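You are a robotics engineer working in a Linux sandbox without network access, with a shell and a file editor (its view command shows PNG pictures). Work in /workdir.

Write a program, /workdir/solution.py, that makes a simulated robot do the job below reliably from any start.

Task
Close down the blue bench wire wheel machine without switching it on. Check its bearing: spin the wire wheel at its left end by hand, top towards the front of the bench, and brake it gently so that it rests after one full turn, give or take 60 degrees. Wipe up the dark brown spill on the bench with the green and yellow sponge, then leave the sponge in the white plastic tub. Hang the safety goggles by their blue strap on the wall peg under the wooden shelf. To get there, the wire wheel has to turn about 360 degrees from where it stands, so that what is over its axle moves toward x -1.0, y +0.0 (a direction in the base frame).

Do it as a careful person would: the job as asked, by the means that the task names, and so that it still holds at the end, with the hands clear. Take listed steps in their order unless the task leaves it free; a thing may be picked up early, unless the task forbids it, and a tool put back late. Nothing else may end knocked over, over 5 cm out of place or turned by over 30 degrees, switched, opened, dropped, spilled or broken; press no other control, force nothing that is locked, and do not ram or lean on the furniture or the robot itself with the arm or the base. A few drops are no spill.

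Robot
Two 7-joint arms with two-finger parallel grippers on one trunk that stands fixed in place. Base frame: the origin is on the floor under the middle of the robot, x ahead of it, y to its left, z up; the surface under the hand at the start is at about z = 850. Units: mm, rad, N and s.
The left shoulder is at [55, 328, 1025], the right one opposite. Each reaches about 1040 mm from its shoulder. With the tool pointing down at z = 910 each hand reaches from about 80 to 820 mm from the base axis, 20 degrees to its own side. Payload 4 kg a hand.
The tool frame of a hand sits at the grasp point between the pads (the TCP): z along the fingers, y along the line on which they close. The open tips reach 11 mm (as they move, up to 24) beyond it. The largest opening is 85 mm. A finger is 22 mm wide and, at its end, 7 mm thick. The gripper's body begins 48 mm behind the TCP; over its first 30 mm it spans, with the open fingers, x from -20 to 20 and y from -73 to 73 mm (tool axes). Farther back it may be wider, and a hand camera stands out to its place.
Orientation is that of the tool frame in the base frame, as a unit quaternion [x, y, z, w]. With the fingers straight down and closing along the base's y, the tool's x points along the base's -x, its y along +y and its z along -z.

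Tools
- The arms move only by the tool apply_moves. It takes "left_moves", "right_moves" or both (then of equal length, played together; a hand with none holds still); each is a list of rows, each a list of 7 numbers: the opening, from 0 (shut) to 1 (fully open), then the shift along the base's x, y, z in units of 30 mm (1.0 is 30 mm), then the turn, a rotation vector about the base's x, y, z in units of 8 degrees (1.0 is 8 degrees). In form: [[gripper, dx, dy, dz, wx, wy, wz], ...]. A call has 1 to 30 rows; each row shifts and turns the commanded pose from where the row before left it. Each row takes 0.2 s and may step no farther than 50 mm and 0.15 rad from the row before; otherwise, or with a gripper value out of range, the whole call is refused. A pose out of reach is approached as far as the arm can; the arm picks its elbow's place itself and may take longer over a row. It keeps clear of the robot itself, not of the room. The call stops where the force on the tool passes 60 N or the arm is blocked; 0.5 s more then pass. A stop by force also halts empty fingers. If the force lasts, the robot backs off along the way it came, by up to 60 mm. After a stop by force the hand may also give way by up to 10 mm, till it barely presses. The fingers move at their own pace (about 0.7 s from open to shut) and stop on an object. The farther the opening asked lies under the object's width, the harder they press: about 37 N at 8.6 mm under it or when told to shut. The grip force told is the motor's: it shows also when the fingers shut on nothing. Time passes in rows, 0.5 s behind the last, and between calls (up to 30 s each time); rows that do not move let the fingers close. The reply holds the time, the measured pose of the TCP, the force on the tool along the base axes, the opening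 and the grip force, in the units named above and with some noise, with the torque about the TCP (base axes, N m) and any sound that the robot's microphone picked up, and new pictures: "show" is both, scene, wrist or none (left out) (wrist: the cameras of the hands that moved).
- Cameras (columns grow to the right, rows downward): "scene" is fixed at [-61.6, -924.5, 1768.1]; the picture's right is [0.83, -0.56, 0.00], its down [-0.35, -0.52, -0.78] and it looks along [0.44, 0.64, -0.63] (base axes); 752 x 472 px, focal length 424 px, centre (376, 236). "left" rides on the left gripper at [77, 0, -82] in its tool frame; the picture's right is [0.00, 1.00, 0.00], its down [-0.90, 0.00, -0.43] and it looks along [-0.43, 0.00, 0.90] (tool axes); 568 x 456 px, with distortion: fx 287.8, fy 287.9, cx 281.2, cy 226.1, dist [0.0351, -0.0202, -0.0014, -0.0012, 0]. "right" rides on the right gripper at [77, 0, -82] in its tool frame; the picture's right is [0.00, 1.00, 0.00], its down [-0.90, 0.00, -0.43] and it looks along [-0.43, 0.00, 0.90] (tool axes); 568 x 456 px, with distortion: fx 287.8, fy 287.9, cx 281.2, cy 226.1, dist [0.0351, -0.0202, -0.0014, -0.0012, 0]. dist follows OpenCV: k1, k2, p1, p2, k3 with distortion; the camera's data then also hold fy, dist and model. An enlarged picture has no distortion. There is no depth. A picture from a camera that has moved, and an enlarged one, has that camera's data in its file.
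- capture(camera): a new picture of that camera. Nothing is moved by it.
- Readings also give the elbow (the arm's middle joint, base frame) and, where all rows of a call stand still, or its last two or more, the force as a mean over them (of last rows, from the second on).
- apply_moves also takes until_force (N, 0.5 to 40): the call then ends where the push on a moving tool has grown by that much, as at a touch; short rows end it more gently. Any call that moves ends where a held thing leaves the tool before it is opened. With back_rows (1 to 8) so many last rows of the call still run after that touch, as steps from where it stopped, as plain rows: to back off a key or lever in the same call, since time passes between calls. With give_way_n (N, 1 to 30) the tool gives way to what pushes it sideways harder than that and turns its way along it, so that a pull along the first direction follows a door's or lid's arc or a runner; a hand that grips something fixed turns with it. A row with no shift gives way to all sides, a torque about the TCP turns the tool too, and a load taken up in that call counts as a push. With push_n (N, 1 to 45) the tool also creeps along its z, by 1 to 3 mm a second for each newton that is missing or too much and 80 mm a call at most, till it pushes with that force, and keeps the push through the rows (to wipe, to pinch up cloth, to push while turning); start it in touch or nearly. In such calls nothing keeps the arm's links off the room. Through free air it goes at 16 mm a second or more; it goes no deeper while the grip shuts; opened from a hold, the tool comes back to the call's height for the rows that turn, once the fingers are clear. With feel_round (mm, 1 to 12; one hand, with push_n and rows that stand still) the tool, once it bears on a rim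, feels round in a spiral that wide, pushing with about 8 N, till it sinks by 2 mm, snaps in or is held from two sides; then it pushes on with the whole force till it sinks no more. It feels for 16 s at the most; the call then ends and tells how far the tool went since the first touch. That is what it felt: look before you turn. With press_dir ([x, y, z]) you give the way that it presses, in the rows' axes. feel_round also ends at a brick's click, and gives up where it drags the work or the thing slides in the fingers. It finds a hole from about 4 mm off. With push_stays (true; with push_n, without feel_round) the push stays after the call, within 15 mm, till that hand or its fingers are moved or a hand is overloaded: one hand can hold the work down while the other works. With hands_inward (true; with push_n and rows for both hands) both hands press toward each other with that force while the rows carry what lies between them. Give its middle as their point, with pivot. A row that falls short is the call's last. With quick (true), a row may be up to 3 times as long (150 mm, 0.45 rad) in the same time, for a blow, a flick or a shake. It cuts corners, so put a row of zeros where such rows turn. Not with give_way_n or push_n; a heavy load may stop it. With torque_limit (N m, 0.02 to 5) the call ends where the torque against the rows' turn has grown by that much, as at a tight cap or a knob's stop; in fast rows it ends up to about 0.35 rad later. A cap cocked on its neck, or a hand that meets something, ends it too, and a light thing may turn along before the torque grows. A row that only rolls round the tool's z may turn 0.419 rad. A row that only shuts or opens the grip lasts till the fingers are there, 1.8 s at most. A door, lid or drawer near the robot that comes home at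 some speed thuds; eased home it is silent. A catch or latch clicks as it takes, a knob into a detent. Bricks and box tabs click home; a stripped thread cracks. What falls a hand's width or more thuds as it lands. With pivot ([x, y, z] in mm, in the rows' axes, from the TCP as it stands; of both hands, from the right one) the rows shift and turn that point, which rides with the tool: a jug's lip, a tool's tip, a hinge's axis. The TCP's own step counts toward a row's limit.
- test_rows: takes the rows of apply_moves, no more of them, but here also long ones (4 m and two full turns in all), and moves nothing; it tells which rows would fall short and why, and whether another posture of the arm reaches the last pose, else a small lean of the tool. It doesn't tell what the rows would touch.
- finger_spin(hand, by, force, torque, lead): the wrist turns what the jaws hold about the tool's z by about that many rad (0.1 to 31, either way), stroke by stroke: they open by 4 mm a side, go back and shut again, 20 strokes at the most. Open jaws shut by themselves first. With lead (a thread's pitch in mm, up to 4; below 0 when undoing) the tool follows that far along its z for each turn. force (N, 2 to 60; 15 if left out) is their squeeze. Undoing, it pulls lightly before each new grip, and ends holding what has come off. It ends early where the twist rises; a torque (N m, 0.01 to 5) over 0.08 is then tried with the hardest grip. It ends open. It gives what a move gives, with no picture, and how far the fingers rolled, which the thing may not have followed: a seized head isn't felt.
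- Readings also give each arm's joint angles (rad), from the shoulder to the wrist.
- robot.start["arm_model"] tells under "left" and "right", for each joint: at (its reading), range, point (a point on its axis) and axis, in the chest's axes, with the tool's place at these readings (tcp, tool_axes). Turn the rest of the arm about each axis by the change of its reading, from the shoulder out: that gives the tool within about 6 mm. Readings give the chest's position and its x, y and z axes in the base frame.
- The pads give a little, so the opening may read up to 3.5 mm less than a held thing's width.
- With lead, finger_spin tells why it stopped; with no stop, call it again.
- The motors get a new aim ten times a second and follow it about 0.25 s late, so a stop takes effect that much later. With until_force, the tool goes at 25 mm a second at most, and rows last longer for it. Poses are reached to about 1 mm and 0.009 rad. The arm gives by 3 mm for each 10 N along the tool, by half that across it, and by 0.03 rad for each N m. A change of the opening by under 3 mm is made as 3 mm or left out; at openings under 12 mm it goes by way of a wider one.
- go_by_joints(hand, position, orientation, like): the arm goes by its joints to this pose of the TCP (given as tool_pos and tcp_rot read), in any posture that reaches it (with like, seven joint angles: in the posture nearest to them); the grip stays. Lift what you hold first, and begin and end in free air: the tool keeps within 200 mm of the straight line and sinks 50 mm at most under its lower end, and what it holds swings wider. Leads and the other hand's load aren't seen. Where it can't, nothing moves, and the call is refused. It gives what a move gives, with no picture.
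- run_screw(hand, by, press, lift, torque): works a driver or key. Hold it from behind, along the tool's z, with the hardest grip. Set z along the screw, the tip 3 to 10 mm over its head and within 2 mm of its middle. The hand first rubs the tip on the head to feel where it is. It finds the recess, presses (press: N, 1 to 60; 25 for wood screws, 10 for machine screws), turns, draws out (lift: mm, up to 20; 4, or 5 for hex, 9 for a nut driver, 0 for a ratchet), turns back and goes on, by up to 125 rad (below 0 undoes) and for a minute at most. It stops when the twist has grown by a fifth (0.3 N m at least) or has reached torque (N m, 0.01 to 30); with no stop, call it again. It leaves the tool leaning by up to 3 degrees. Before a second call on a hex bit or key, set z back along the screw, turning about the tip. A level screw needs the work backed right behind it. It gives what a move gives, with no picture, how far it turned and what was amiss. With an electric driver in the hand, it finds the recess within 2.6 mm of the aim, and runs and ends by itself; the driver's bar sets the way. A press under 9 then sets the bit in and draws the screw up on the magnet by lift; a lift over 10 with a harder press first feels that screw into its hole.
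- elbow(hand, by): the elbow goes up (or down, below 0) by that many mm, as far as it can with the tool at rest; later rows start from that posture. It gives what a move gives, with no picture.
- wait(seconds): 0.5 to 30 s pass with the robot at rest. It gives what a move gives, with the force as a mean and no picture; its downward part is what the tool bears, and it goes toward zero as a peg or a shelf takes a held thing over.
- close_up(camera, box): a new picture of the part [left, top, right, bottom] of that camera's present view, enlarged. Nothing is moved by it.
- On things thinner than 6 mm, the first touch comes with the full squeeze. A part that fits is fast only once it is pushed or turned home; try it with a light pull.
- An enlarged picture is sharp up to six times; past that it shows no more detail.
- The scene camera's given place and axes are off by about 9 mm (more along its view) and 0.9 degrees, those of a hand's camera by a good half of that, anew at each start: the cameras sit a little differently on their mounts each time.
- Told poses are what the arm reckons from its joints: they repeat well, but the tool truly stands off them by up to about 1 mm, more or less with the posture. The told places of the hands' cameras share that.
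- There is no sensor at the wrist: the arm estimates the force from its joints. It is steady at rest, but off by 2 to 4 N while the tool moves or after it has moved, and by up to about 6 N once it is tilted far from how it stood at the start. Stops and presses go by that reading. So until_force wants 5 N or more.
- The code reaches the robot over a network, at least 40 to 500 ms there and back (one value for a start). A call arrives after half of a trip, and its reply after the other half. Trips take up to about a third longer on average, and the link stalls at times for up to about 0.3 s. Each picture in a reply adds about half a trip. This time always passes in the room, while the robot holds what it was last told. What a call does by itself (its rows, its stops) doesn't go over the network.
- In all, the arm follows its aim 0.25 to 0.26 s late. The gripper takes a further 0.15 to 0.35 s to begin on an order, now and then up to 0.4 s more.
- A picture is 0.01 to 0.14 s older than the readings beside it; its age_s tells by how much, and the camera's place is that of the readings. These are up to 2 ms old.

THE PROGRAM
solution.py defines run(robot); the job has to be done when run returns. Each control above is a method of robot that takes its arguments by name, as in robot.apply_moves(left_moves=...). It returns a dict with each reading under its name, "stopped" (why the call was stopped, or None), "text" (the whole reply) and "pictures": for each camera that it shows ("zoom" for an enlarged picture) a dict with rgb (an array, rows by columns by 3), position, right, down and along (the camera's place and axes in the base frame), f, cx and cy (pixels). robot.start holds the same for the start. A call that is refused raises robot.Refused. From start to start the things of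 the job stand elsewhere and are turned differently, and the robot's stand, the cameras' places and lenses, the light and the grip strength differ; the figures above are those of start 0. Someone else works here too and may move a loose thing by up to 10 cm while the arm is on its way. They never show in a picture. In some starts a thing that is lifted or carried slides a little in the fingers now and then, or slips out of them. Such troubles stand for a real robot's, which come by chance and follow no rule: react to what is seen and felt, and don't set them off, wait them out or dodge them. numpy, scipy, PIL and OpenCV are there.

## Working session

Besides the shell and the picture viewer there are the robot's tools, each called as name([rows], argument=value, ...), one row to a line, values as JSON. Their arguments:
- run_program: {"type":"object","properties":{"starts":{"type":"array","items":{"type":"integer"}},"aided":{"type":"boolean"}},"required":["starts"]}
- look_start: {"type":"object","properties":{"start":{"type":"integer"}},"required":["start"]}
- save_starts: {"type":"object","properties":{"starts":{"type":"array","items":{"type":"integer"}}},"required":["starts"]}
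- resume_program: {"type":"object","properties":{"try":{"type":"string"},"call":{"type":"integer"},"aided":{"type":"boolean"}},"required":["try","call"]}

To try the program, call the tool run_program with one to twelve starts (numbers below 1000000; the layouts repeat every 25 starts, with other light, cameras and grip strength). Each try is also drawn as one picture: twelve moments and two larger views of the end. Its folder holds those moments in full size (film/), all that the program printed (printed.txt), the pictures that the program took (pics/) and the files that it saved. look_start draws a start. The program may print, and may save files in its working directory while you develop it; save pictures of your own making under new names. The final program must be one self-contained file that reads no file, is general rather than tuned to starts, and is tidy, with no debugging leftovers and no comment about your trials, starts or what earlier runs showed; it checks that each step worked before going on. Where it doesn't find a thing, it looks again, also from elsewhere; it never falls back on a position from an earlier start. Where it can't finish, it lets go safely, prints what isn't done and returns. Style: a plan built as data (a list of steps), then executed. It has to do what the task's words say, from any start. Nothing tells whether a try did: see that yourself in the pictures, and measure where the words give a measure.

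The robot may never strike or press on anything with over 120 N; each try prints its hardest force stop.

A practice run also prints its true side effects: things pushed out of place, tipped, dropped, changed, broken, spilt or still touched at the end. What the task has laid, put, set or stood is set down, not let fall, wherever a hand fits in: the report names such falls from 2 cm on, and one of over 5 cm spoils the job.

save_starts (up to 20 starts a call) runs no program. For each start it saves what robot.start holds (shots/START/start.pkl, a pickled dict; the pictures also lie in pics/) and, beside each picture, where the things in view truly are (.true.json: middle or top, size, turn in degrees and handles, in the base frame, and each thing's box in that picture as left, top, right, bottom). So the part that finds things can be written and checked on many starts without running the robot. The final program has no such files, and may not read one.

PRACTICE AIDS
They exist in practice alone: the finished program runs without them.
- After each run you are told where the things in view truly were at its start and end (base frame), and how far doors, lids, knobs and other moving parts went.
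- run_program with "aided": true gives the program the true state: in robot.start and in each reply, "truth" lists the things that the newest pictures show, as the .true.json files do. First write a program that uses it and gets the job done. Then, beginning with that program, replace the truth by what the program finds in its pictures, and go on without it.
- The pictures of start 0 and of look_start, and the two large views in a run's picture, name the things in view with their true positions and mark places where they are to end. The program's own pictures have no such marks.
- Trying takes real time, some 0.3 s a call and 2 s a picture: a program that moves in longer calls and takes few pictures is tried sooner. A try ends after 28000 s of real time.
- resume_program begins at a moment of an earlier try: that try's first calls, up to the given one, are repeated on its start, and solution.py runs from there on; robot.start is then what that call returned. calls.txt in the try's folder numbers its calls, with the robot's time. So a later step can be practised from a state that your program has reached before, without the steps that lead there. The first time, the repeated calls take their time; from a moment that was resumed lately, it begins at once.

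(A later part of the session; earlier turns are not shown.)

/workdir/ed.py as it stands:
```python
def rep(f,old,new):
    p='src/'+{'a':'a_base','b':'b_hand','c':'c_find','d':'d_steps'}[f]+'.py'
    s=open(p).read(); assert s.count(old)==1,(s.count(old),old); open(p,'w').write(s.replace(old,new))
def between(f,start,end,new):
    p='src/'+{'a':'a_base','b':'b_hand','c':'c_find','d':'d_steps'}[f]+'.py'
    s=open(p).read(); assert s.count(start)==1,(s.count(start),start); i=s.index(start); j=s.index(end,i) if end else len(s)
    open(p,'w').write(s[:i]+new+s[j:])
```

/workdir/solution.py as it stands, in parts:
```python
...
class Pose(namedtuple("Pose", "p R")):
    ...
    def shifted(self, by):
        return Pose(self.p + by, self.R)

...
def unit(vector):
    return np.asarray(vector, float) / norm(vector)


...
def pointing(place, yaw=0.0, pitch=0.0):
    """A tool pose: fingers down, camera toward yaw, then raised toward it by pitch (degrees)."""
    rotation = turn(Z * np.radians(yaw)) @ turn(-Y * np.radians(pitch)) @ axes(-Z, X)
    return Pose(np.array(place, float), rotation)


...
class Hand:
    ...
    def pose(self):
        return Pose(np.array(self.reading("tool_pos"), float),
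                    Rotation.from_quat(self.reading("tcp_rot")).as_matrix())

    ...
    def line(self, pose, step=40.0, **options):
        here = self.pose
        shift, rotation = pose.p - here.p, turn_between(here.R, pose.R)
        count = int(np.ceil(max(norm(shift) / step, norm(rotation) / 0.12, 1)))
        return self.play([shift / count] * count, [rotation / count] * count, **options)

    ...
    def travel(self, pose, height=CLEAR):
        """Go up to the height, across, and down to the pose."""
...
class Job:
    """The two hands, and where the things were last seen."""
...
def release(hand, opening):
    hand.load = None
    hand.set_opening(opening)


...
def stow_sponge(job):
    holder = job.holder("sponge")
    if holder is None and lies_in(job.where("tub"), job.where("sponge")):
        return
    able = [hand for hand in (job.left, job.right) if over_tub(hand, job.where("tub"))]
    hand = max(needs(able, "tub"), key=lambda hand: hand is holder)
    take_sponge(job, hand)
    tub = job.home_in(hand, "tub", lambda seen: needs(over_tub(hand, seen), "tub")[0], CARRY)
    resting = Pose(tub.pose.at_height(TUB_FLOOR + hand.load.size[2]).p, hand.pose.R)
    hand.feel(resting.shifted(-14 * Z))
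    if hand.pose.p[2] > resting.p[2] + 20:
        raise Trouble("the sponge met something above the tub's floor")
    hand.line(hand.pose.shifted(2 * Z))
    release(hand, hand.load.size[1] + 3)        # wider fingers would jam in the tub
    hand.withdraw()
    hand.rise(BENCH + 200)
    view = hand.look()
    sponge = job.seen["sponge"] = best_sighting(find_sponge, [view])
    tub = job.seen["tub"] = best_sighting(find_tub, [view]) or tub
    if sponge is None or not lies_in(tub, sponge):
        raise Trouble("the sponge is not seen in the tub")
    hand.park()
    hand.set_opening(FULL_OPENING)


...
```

View /workdir/v/m.png

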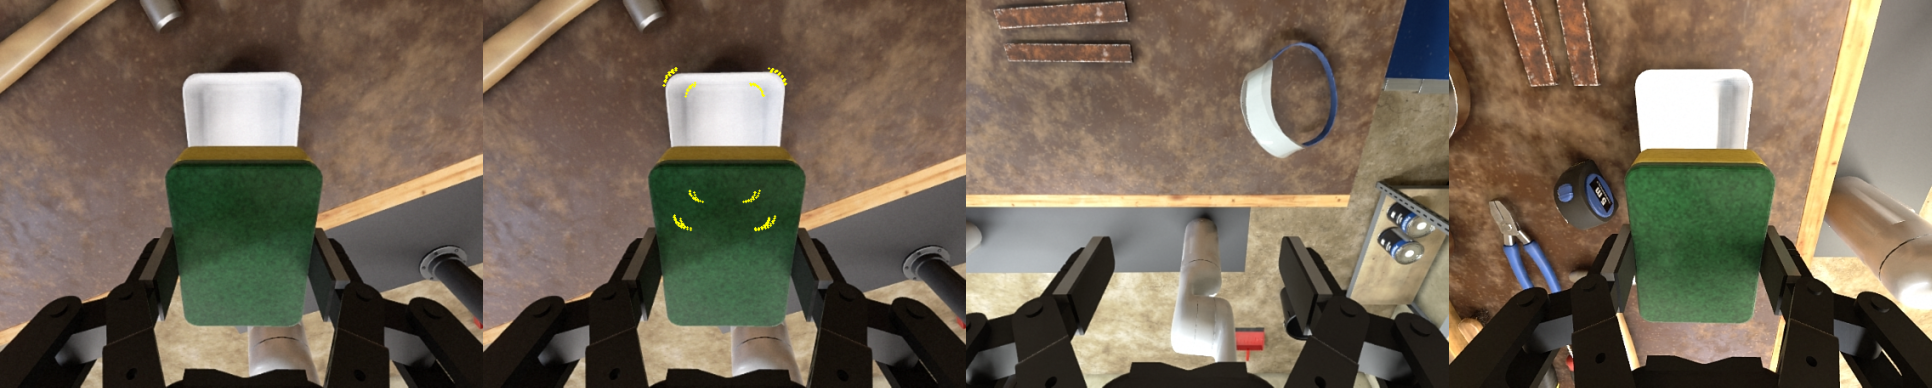

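```bash
cd /workdir && python - <<'E'
from ed import *
rep('d','''    hand.line(hand.pose.shifted(2 * Z))
    release(hand, hand.load.size[1] + 3)        # wider fingers would jam in the tub
''','''    width = hand.load.size[1]
    for lift, play in ((4, 8), (13, 20)):       # wide fingers would jam deep in the tub
        hand.line(hand.pose.shifted(lift * Z))
        release(hand, width + play)
''')
E
cat src/*.py > solution.py; cat >> solution.py <<'E'

def run(robot):
    np.set_printoptions(precision=2, suppress=True, linewidth=200)
    job = Job(robot); h = job.right
    for yaw in (90, -90):
        h.travel(pointing([340, -350, 990], yaw))
        for dy in (0, 250, -250):
            for z in (890, 990):
                out = []
                for x in range(300, 150, -10):
                    p = np.array([55, -328, 0]) + (x - 55) * unit([300, dy, 0]) + z * Z
                    r = robot.test_rows(right_moves=[[1, *((p - h.pose.p) / 30), 0, 0, 0]])
                    if "short" in r["text"] and "no row" not in r["text"].lower(): out.append((x - 55, r["text"][:230])); break
                print(yaw, dy, z, out or r["text"][:100])
    for x in (300, 280, 260, 240):
        h.line(pointing([x, -350, 940], -90)); print(h.pose.p, h.joints)
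E
```

```text
(no output)
```

run_program(starts=[11], aided=true)

```text
start 11: the program ran to its end; ended at 84 s after 157 calls; force stops 0; side effects: sponge was laid on the spill, not wiped over it; picture: runs/016_start11/film.png
truly, at the start (base frame, mm): wire wheel middle [650.0, -398.0, 980.0], turned to 0.0 degrees (shut 0.0, open 360.0); sponge middle [209.0, -195.0, 866.0]; plastic tub middle [219.0, -27.0, 873.0], turned 8.0 degrees; safety goggles middle [289.0, -599.0, 887.0], turned 35.0 degrees; steel bar middle [440.0, -270.0, 856.0], turned -90.0 degrees; sanding block middle [480.0, 417.0, 865.0], turned -10.0 degrees; steel bar middle [490.0, -270.0, 856.0], turned -87.0 degrees; cross screwdriver middle [580.0, 257.0, 865.0], turned -82.0 degrees; wire wheel switch middle [567.0, -488.0, 885.0], turned to -0.0 degrees (shut 0.0, open 35.0); tape measure middle [480.0, -83.0, 883.0], turned -70.0 degrees; hammer middle [480.0, 197.0, 866.0], turned -86.0 degrees; washer middle [622.0, -235.0, 865.0], turned 128.0 degrees; nut middle [615.0, -205.0, 868.0], turned -121.0 degrees; flat screwdriver middle [640.0, 257.0, 865.0], turned -93.0 degrees; nut middle [650.0, -249.0, 868.0], turned 139.0 degrees; bolt middle [648.0, -211.0, 873.0], turned 90.0 degrees
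truly, at the end (base frame, mm): wire wheel middle [650.0, -398.0, 980.0], turned to 0.0 degrees (shut 0.0, open 360.0); sponge middle [209.0, -195.0, 866.0]; plastic tub middle [219.0, -27.0, 873.0], turned 8.0 degrees; safety goggles middle [289.0, -599.0, 887.0], turned 35.0 degrees; steel bar middle [440.0, -270.0, 856.0], turned -90.0 degrees; steel bar middle [490.0, -270.0, 856.0], turned -87.0 degrees; sanding block middle [480.0, 417.0, 865.0], turned -10.0 degrees; cross screwdriver middle [580.0, 257.0, 865.0], turned -82.0 degrees; wire wheel switch middle [567.0, -488.0, 885.0], turned to -0.0 degrees (shut 0.0, open 35.0); tape measure middle [480.0, -83.0, 883.0], turned -70.0 degrees; hammer middle [480.0, 197.0, 866.0], turned -86.0 degrees; flat screwdriver middle [640.0, 257.0, 865.0], turned -93.0 degrees; washer middle [622.0, -235.0, 865.0], turned 128.0 degrees; nut middle [615.0, -205.0, 868.0], turned -121.0 degrees; wing nut middle [634.0, -181.0, 874.0], turned -157.0 degrees; bolt middle [648.0, -211.0, 873.0], turned 90.0 degrees
truly, parts that move: wire wheel turns from 0 (shut) to 360 (open) degrees: 0 at the start, 0 to 0 on the way, 0 at the end; wire wheel switch turns from 0 (shut) to 35 (open) degrees: -0 at the start, -0 to -0 on the way, -0 at the end
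t: row 1 (row 1: the arm would meet the robot's body; short by 9.0 mm and 0.0 rad; no clear posture reaches the last pose from here; it does with the tool turned by [0.0, 0.262, 0.0] rad about the base ax")]
90 250 890 [(145, 'right hand would fall short: row 1 (row 1: joint 4 at its end (1 is at the shoulder); short by 22.0 mm and 0.0 rad; no clear posture reaches the last pose from here; it does with the tool turned by [0.0, 0.262, 0.0] rad about the ')]
90 250 990 every row is in reach
90 -250 890 [(155, 'right hand would fall short: row 1 (row 1: joint 4 at its end (1 is at the shoulder); short by 19.0 mm and 0.0 rad; no clear posture reaches the last pose from here; it does with the tool turned by [0.0, 0.262, 0.0] rad about the ')]
90 -250 990 every row is in reach
-90 0 890 [(155, 'right hand would fall short: row 1 (row 1: joint 4 at its end (1 is at the shoulder); short by 9.0 mm and 0.0 rad; no clear posture reaches the last pose from here; it does with the tool turned by [-0.262, 0.0, 0.0] rad about the ')]
-90 0 990 [(125, "right hand would fall short: row 1 (row 1: the arm would meet the robot's body; short by 9.0 mm and 0.0 rad; no clear posture reaches the last pose from here; it does with the tool turned by [-0.192, 0.192, 0.0] rad about the base")]
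-90 250 890 [(155, 'right hand would fall short: row 1 (row 1: joint 4 at its end (1 is at the shoulder); short by 10.0 mm and 0.0 rad; no clear posture reaches the last pose from here; it does with the tool turned by [-0.192, -0.192, 0.0] rad about ')]
-90 250 990 [(105, "right hand would fall short: row 1 (row 1: the arm would meet the robot's body; short by 21.0 mm and 0.0 rad; no clear posture reaches the last pose from here; it does with the tool turned by [-0.192, -0.192, 0.0] rad about the ba")]
-90 -250 890 [(155, 'right hand would fall short: row 1 (row 1: joint 4 at its end (1 is at the shoulder); short by 19.0 mm and 0.0 rad; no clear posture reaches the last pose from here; it does with the tool turned by [-0.192, 0.192, 0.0] rad about t')]
-90 -250 990 [(105, "right hand would fall short: row 1 (row 1: the arm would meet the robot's body; short by 9.0 mm and 0.0 rad; another posture of the arm reaches the last pose)")]
[ 300.1 -350.4  940.5] [-0.1  -0.01 -0.01  2.25 -0.    0.9  -1.47]
[ 279.6 -350.   939.2] [-0.1  -0.06 -0.01  2.3   0.    0.9  -1.48]
[ 259.6 -350.1  940.3] [-0.11 -0.12 -0.01  2.35  0.    0.91 -1.48]
[ 240.4 -350.2  940.4] [-0.12 -0.16  0.01  2.38 -0.01  0.92 -1.44]
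```

```bash
cd /workdir && ls && cat mk.sh && wc -l src/*.py && cat src/a_base.py src/b_hand.py
```

```text
cal0.py
dbg.py
dev.py
e1.py
e2.py
e3.py
e4.py
e5.py
e6.py
ed.py
kin.py
lg.sh
lib0.py
mk.sh
mm.py
mont.py
off.py
off2.py
pics
runs
sh.py
shots
sm.py
solution.py
src
start0
t1.py
t10.py
t11.py
t12.py
t13.py
t14.py
t15.py
t16.py
t17.py
t18.py
t19.py
t2.py
t3.py
t4.py
t5.py
t6.py
t7.py
t8.py
t9.py
tab.py
v
vis0.py
wv.py
#!/bin/bash
# mk.sh [final]
cd /workdir
if [ "$1" = final ]; then cat src/*.py > solution.py; else cat src/*.py dbg.py > solution.py; fi
python -m pyflakes solution.py 2>/dev/null; python -c "import ast;ast.parse(open('solution.py').read())" && wc -l solution.py
  278 src/a_base.py
  231 src/b_hand.py
  344 src/c_find.py
  554 src/d_steps.py
 1407 total
"""Close down the bench wire wheel machine.

The robot spins the wire wheel through one turn and brakes it, wipes up the
spill, leaves the sponge in the tub and hangs the goggles on the wall peg.
All places come from the hand cameras and from touch.  Units are mm, rad, N
and s, in the base frame, unless a name or a comment says otherwise.
"""
from collections import namedtuple
from functools import cached_property

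import cv2
import numpy as np
from scipy.ndimage import gaussian_filter, maximum_filter1d
from scipy.optimize import least_squares
from scipy.spatial import cKDTree
from scipy.spatial.transform import Rotation

X, Y, Z = np.eye(3)
BENCH = 850.0               # height of the bench top
CLEAR = 1230.0              # the hands travel at this height, above all on the bench
FULL_OPENING = 85.0
TIP_REACH = 24.0            # shut finger tips, beyond the TCP
TIP_HALF_WIDTH = 11.0
CAMERA_PLACE = np.array([77.0, 0.0, -82.0])


class Trouble(Exception):
    """A step did not work out; it may be tried again."""


class Refusal(Trouble):
    """The robot refused a call, and nothing moved."""


# ---------------------------------------------------------------- geometry

class Pose(namedtuple("Pose", "p R")):
    """A place and a rotation matrix."""

    def apply(self, points):
        return np.asarray(points, float) @ self.R.T + self.p

    def times(self, other):
        return Pose(self.apply(other.p), self.R @ other.R)

    def inverse(self):
        return Pose(-self.R.T @ self.p, self.R.T)

    def shifted(self, by):
        return Pose(self.p + by, self.R)

    def at_height(self, z):
        return Pose(np.array([self.p[0], self.p[1], z]), self.R)

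    def near(self, other, distance, angle):
        return norm(self.p - other.p) < distance and norm(turn_between(self.R, other.R)) < angle


def norm(vector):
    return float(np.linalg.norm(vector))


def unit(vector):
    return np.asarray(vector, float) / norm(vector)


def turn(vector):
    return Rotation.from_rotvec(vector).as_matrix()


def turn_between(start, end):
    return Rotation.from_matrix(end @ start.T).as_rotvec()


def axes(z, x):
    """The rotation with this z axis whose x axis lies nearest to x."""
    z = unit(z)
    x = unit(x - z * (x @ z))
    return np.column_stack([x, np.cross(z, x), z])


def pointing(place, yaw=0.0, pitch=0.0):
    """A tool pose: fingers down, camera toward yaw, then raised toward it by pitch (degrees)."""
    rotation = turn(Z * np.radians(yaw)) @ turn(-Y * np.radians(pitch)) @ axes(-Z, X)
    return Pose(np.array(place, float), rotation)


def with_camera_at(eye, yaw, pitch, roll=0.0):
    rotation = pointing(eye, yaw, pitch).R @ turn(Z * np.radians(roll))
    return Pose(eye - rotation @ CAMERA_PLACE, rotation)


def lying(x, y, yaw):
    """The pose of a thing that stands on the bench."""
    return Pose(np.array([x, y, BENCH]), turn(Z * yaw))


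def heading(vector):
    return float(np.arctan2(vector[1], vector[0]))


def box(xs, ys, zs):
    return np.array([[x, y, z] for x in xs for y in ys for z in zs], float)


def clearance(points, blocks):
    """The least distance from the points to the blocks, each given by its x, y and z ranges."""
    low, high = np.moveaxis(np.asarray(blocks, float), 2, 0)
    outside = np.maximum(low - points[:, None], points[:, None] - high)
    return float((np.linalg.norm(np.maximum(outside, 0), axis=2) + np.minimum(outside.max(2), 0)).min())


# ---------------------------------------------------------------- pictures

def disc(size):
    size = int(size) | 1
    return cv2.getStructuringElement(cv2.MORPH_ELLIPSE, (size, size))


def grown(mask, size):
    return cv2.dilate(mask.astype(np.uint8), disc(size)) > 0


def opened(mask, size):
    return cv2.morphologyEx(mask.astype(np.uint8), cv2.MORPH_OPEN, disc(size)) > 0


def closed(mask, size):
    return cv2.morphologyEx(mask.astype(np.uint8), cv2.MORPH_CLOSE, disc(size)) > 0


def blobs(mask, least):
    """The pixels (column, row) of each patch of at least so many pixels, largest first."""
    _, labels, stats, _ = cv2.connectedComponentsWithStats(mask.astype(np.uint8))
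    areas = stats[1:, cv2.CC_STAT_AREA]
    return [np.argwhere(labels == i + 1)[:, ::-1].astype(float)
            for i in np.argsort(-areas) if areas[i] >= least]


class View:
    """A hand camera's picture; mount corrects the camera's told place and axes."""

    def __init__(self, picture, tool, opening, mount):
        self.picture, self.tool, self.opening = picture, tool, opening
        self.rgb = np.asarray(picture["rgb"])
        told = np.column_stack([picture["right"], picture["down"], picture["along"]])
        self.eye = np.asarray(picture["position"]) + told @ mount[:3]
        self.axes = told @ turn(mount[3:])
        self.focal = np.array([picture["f"], picture.get("fy", picture["f"])], float)
        self.centre = np.array([picture["cx"], picture["cy"]], float)
        self.lens = np.zeros(5) if picture.get("dist") is None else np.asarray(picture["dist"], float)

    def remounted(self, mount):
        return View(self.picture, self.tool, self.opening, mount)

    def project(self, points):
        """Pixels of the points; those far out of view land far outside the picture."""
        local = (np.asarray(points, float) - self.eye) @ self.axes
        depth = np.maximum(local[..., 2], 5.0)
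        x, y = local[..., 0] / depth, local[..., 1] / depth
        k1, k2, p1, p2, k3 = self.lens
        r2 = np.minimum(x * x + y * y, 2.0)
        gain = 1 + r2 * (k1 + r2 * (k2 + r2 * k3))
        bent = np.stack([x * gain + 2 * p1 * x * y + p2 * (r2 + 2 * x * x),
                         y * gain + 2 * p2 * x * y + p1 * (r2 + 2 * y * y)], -1)
        return bent * self.focal + self.centre

    def rays(self, pixels):
        flat = (np.asarray(pixels, float).reshape(-1, 1, 2) - self.centre) / self.focal
        flat = cv2.undistortPoints(flat, np.eye(3), self.lens).reshape(-1, 2)
        return np.column_stack([flat, np.ones(len(flat))]) @ self.axes.T

    def on_plane(self, pixels, level, axis=2):
        rays = self.rays(pixels)
        return self.eye + rays * ((level - self.eye[axis]) / rays[:, axis])[:, None]

    def sample(self, image, points, outside=0):
        """The image's values at a two-dimensional grid of points."""
        at = self.project(points).astype(np.float32)
        return cv2.remap(image.astype(np.float32), at[..., 0], at[..., 1], cv2.INTER_LINEAR,
                         borderValue=(outside,) * 3)

    def scale(self, point):
        """Millimetres to a pixel at this point."""
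        return max((np.asarray(point) - self.eye) @ self.axes[:, 2], 20.0) / self.focal[0]

    @cached_property
    def _hsv(self):
        smooth = cv2.GaussianBlur(self.rgb.astype(np.float32) / 255, (0, 0), 0.7)
        return cv2.split(cv2.cvtColor(smooth, cv2.COLOR_RGB2HSV))

    def colour(self, hue=(0, 360), saturation=(0, 1), value=(0, 1)):
        """Mask of the pixels in these ranges; the hue is in degrees and may start below 0."""
        h, s, v = self._hsv
        return (((h - hue[0]) % 360 <= hue[1] - hue[0]) & (s >= saturation[0])
                & (s <= saturation[1] + 1e-3) & (v >= value[0]) & (v <= value[1] + 1e-3))

    def outline(self, points):
        """Mask of the convex body round the points."""
        mask = np.zeros(self.rgb.shape[:2], np.uint8)
        hull = cv2.convexHull(np.clip(self.project(points), -5000, 5000).astype(np.int32))
        return cv2.fillConvexPoly(mask, hull, 1) > 0

    @cached_property
    def hidden(self):
        """Mask of the picture's rim and of what the hand's own fingers hide."""
        half = self.opening / 2
        tip = TIP_REACH + 1 - 13 * (self.opening / FULL_OPENING) ** 2
        parts = [box((-22, 22), (-45, 45), (-70, -52))]
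        for side in (-1, 1):
            parts.append(np.vstack([box((-13, 13), side * (half + np.array([-1, 9])), (tip - 40, tip)),
                                    box((-13, 13), [side * (half + 18)], [tip - 40])]))
            parts.append(np.vstack([box((-17, 17), side * (half + np.array([0, 18])), [tip - 42]),
                                    box((-19, 19), (side * 8, side * (half + 30)), [-62])]))
        mask = np.any([self.outline(self.tool.apply(part)) for part in parts], 0)
        mask[[0, -1]] = mask[:, [0, -1]] = True
        return grown(mask, 5)


def bench_grid(low, high, pitch, height=BENCH):
    xs, ys = np.meshgrid(np.arange(low[0], high[0], pitch), np.arange(low[1], high[1], pitch),
                         indexing="ij")
    return np.dstack([xs, ys, np.full(xs.shape, height)])


def bench_matches(first, second, reach):
    """Pixels at which two views show the same bits of the bench's grain."""
    pitch, half = 1.5, 16
    grid = bench_grid((150, -800), (850, 800), pitch)
    grain, seen = [], []
    for view in (first, second):
        light = np.log(view.sample(view.rgb.sum(2), grid) + 30)
        grain.append(cv2.GaussianBlur(light, (0, 0), 1) - cv2.GaussianBlur(light, (0, 0), 6))
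        hidden = view.sample(view.hidden, grid, outside=1) > 0
        seen.append(cv2.dilate(hidden.astype(np.uint8), np.ones((2 * half + 9,) * 2)) == 0)
    rim = half + reach
    pairs = []
    for i in range(rim, grid.shape[0] - rim, half):
        for j in range(rim, grid.shape[1] - rim, half):
            if not (seen[0][i, j] and seen[1][i, j]):
                continue
            score = cv2.matchTemplate(grain[1][i - rim:i + rim + 1, j - rim:j + rim + 1],
                                      grain[0][i - half:i + half + 1, j - half:j + half + 1],
                                      cv2.TM_CCOEFF_NORMED)
            u, v = np.unravel_index(score.argmax(), score.shape)
            if score[u, v] < 0.7 or min(u, v) < 1 or max(u, v) >= 2 * reach:
                continue
            before = np.array([score[u - 1, v], score[u, v - 1]])
            after = np.array([score[u + 1, v], score[u, v + 1]])
            bend = 2 * score[u, v] - before - after
            if bend.min() > 0.02:
                shift = (np.array([u, v]) - reach + (after - before) / (2 * bend)) * pitch
                pairs.append((grid[i, j], grid[i, j] + [*shift, 0]))
    pairs = np.reshape(pairs, (-1, 2, 3))
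    return first.project(pairs[:, 0]), second.project(pairs[:, 1])


def find_mount(views):
    """The correction to a camera's mount that makes its views of the bench agree."""
    spread = np.array([4, 4, 4, 0.007, 0.007, 0.007])
    guess = np.zeros(6)
    for reach in (18, 5):
        views = [view.remounted(guess * spread) for view in views]
        matches = [(i, j, *bench_matches(views[i], views[j], reach))
                   for i in range(len(views)) for j in range(i)]
        matches = [match for match in matches if len(match[2]) >= 5]

        def gaps(trial):
            seen = [view.remounted(trial * spread) for view in views]
            return np.concatenate([0.5 * trial] + [
                (seen[i].on_plane(a, BENCH) - seen[j].on_plane(b, BENCH))[:, :2].ravel()
                for i, j, a, b in matches])

        for softness in (3.0, 0.7):
            guess = least_squares(gaps, guess, loss="cauchy", f_scale=softness).x
    return guess * spread


# ---------------------------------------------------------------- arms

EASY_REACH = 680.0          # from the shoulder to the wrist


class Arm:
    """The kinematics of one arm, from the robot's own model of it."""

    def __init__(self, start, name):
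        model = start["arm_model"][name]
        chest = Pose(np.array(start["chest position"], float), np.array(start["chest axes"], float).T)
        self.rest = np.array(model["at"])
        self.low, self.high = np.array(model["range"]).T
        self.points = chest.apply(model["point"])
        self.axes = np.array([unit(chest.R @ axis) for axis in model["axis"]])
        tool_axes = Rotation.from_matrix(chest.R @ np.array(model["tool_axes"]).T).as_matrix()
        self.tool = Pose(chest.apply(model["tcp"]), tool_axes)
        self.hand_length = norm(self.tool.p - self.points[5])

    def forward(self, joints):
        """The tool's pose, and each joint's point and axis."""
        link = Pose(np.zeros(3), np.eye(3))
        points, directions = [], []
        for rotation, point, axis in zip(turn(self.axes * (joints - self.rest)[:, None]),
                                         self.points, self.axes):
            points.append(link.apply(point))
            directions.append(link.R @ axis)
            link = link.times(Pose(point - rotation @ point, rotation))
        return link.times(self.tool), np.array(points), np.array(directions)

    def solve(self, pose, seed):
        """Joint angles near the seed for this pose, clear of their limits, or None."""
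        joints = np.array(seed, float)
        for count in range(45):
            tool, points, directions = self.forward(joints)
            miss = np.concatenate([(pose.p - tool.p) / 300, turn_between(tool.R, pose.R)])
            if count > 25 and norm(miss) < 0.004:
                return joints
            jacobian = np.vstack([np.cross(directions, tool.p - points).T / 300, directions.T])
            inverse = jacobian.T @ np.linalg.inv(jacobian @ jacobian.T + 1e-3 * np.eye(6))
            step = inverse @ miss
            if count < 20:
                step += (np.eye(7) - inverse @ jacobian)[:, 2] * (seed[2] - joints[2]) * 0.8
            step /= max(1.0, np.abs(step).max() / 0.4)
            joints = np.clip(joints + step, self.low + 0.15, self.high - 0.15)
        return None

    def carried_to(self, place, joints):
        """The joint angles, changed at shoulder and elbow alone so that the TCP nears the place."""
        joints, used = np.array(joints, float), [0, 1, 3]
        for _ in range(8):
            tool, points, directions = self.forward(joints)
            jacobian = np.cross(directions, tool.p - points)[used] / 300
            joints[used] += np.linalg.solve(jacobian @ jacobian.T + 0.3 * np.eye(3),
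                                            jacobian @ (place - tool.p) / 300)
            joints = np.clip(joints, self.low + 0.15, self.high - 0.15)
        return joints

    def posture(self, pose, like):
        """Joint angles for this pose with the elbow up, or None.

        Of the wrist's two ways, the one is taken that is less twisted and nearer to like.
        """
        wrist = pose.p - pose.R[:, 2] * self.hand_length
        swivel = heading(wrist - self.points[0]) * self.axes[0][2]
        for bend in (1.0, -1.0):
            seed = np.array([swivel, 0.5, 0.0, 1.5, 0.0, bend, 0.0])
            tool, _, directions = self.forward(seed)
            seed[6] = turn_between(tool.R, pose.R) @ directions[6]
            joints = self.solve(pose, seed)
            if joints is None or abs(joints[2]) > 0.6:
                continue
            flipped = joints * [1, 1, 0, 1, 1, -1, 1] - np.pi * np.sign(joints + 1e-9) * [0, 0, 0, 0, 1, 0, 1]
            ways = [way for way in (joints, self.solve(pose, flipped)) if way is not None]
            return min(ways, key=lambda way: twist(way) + 0.3 * norm((way - like)[4:]) ** 2)
        return None


def twist(joints):
    return 2 * joints[2] ** 2 + joints[4] ** 2 + 0.3 * joints[6] ** 2


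class Hand:
    """One arm with its gripper and its camera."""

    def __init__(self, robot, name, readings):
        self.robot, self.name, self.readings = robot, name, readings
        self.side = 1 if name == "left" else -1
        self.arm = Arm(robot.start, name)
        self.mount = np.zeros(6)
        self.asked = FULL_OPENING
        self.load = None
        self.way_back = []

    def reading(self, what):
        return self.readings[f"{self.name}_{what}"]

    @property
    def pose(self):
        return Pose(np.array(self.reading("tool_pos"), float),
                    Rotation.from_quat(self.reading("tcp_rot")).as_matrix())

    @property
    def joints(self):
        return np.array(self.reading("joint angles"), float)

    def grips(self):
        return self.reading("grip_force") > 2.5 and self.reading("gripper_width") > 1.5

    def reaches(self, *poses):
        return all(self.arm.posture(pose, self.joints) is not None for pose in poses)

    def posture(self, pose, like=None):
        joints = self.arm.posture(pose, self.joints if like is None else like)
        if joints is None:
            raise Trouble(f"the {self.name} hand cannot reach {np.round(pose.p)}")
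        return joints

    def _call(self, tool, may_stop=False, **arguments):
        try:
            reply = getattr(self.robot, tool)(**arguments)
        except self.robot.Refused as refusal:
            raise Refusal(f"{tool} was refused: {refusal}") from None
        self.readings.update(reply)
        if self.load and not self.grips():
            lost, self.load = self.load, None
            raise Trouble(f"the {lost.name} left the {self.name} hand")
        if reply["stopped"] and not may_stop:
            raise Trouble(f"the {self.name} hand was stopped: {reply['stopped']}")
        return reply

    def _view(self, picture):
        return View(picture, self.pose, self.reading("gripper_width"), self.mount)

    def first_view(self):
        return self._view(self.robot.start["pictures"][self.name])

    def look(self):
        return self._view(self.robot.capture(camera=self.name)["pictures"][self.name])

    def look_closer(self, frame):
        return self._view(self.robot.close_up(camera=self.name, box=frame)["pictures"]["zoom"])

    def play(self, shifts, turns=None, **options):
        """Run one row for each shift (and turn).  Tells whether a touch ended the rows."""
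        turns = np.zeros((len(shifts), 3)) if turns is None else turns
        rows = [[self.asked / FULL_OPENING, *map(float, np.asarray(shift) / 30),
                 *map(float, np.degrees(rotation) / 8)] for shift, rotation in zip(shifts, turns)]
        for first in range(0, len(rows), 30):
            reply = self._call("apply_moves", may_stop="until_force" in options, **options,
                               **{f"{self.name}_moves": rows[first:first + 30]})
            if reply["stopped"]:
                return True
        return False

    def line(self, pose, step=40.0, **options):
        here = self.pose
        shift, rotation = pose.p - here.p, turn_between(here.R, pose.R)
        count = int(np.ceil(max(norm(shift) / step, norm(rotation) / 0.12, 1)))
        return self.play([shift / count] * count, [rotation / count] * count, **options)

    def feel(self, pose, force=8.0, step=5.0):
        """Creep toward the pose and keep the way back.  Tells whether the hand met something."""
        self.way_back.append(self.pose)
        return self.line(pose, step, until_force=force)

    def withdraw(self):
        while self.way_back:
            self.line(self.way_back.pop())

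    def go(self, pose, like=None):
        """Take the TCP straight to the pose, into the arm's best posture there."""
        goal = self.posture(pose, like)
        start, here = self.joints, self.pose
        change = np.abs(goal - start)
        if change[4:].max() < 0.6 and change.max() < 1.0:
            self.line(pose)
        else:
            legs = int(np.ceil(max(change[[1, 3, 5]].max() / 0.8, change[4] / 1.2,
                                   norm(pose.p - here.p) / 350, 1)))
            for part in np.arange(1, legs) / legs:
                joints = self.arm.carried_to(here.p + part * (pose.p - here.p), start + part * (goal - start))
                self._go_by_joints(self.arm.forward(joints)[0], joints)
            self._go_by_joints(pose, goal)
        if not self.pose.near(pose, 6.0, 0.06):
            raise Trouble(f"the {self.name} hand fell short of {np.round(pose.p)}")

    def _go_by_joints(self, pose, joints):
        try:
            self._call("go_by_joints", hand=self.name, position=pose.p.tolist(), like=joints.tolist(),
                       orientation=Rotation.from_matrix(pose.R).as_quat().tolist())
        except Refusal:
            self.line(pose)

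    def set_opening(self, opening):
        if opening != self.asked:
            self.asked = opening
            self.play([np.zeros(3)])

    def drawn_in(self, pose):
        """The pose, brought level toward the shoulder until the arm reaches it with ease."""
        span = pose.p - pose.R[:, 2] * self.arm.hand_length - self.arm.points[1]
        easy = np.sqrt(max(EASY_REACH ** 2 - span[2] ** 2, 200.0 ** 2))
        return pose.shifted(span * [1, 1, 0] * min(easy / norm(span[:2]) - 1, 0))

    def leaning(self, pose, degrees):
        """The pose, with the wrist tipped toward the shoulder."""
        inward = unit((self.arm.points[1] - pose.p) * [1, 1, 0])
        return Pose(pose.p, turn(np.cross(Z, inward) * np.radians(degrees)) @ pose.R)

    def rise(self, height):
        """Go up, if the hand is lower."""
        if self.pose.p[2] < height - 5:
            self.line(self.drawn_in(self.pose.at_height(height)))

    def travel(self, pose, height=CLEAR):
        """Go up to the height, across, and down to the pose."""
        goal = self.posture(pose)
        if not self.pose.near(pose, 30.0, 0.5):
            self.rise(height)
            if pose.p[2] < height:
                self.go(self.drawn_in(pose.at_height(height)), like=goal)
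        self.go(pose, like=goal)

    def park(self):
        self.withdraw()
        home = pointing([310, 480 * self.side, CLEAR], yaw=30 * self.side)
        if not self.pose.near(home, 10.0, 0.1):
            self.travel(home)
```

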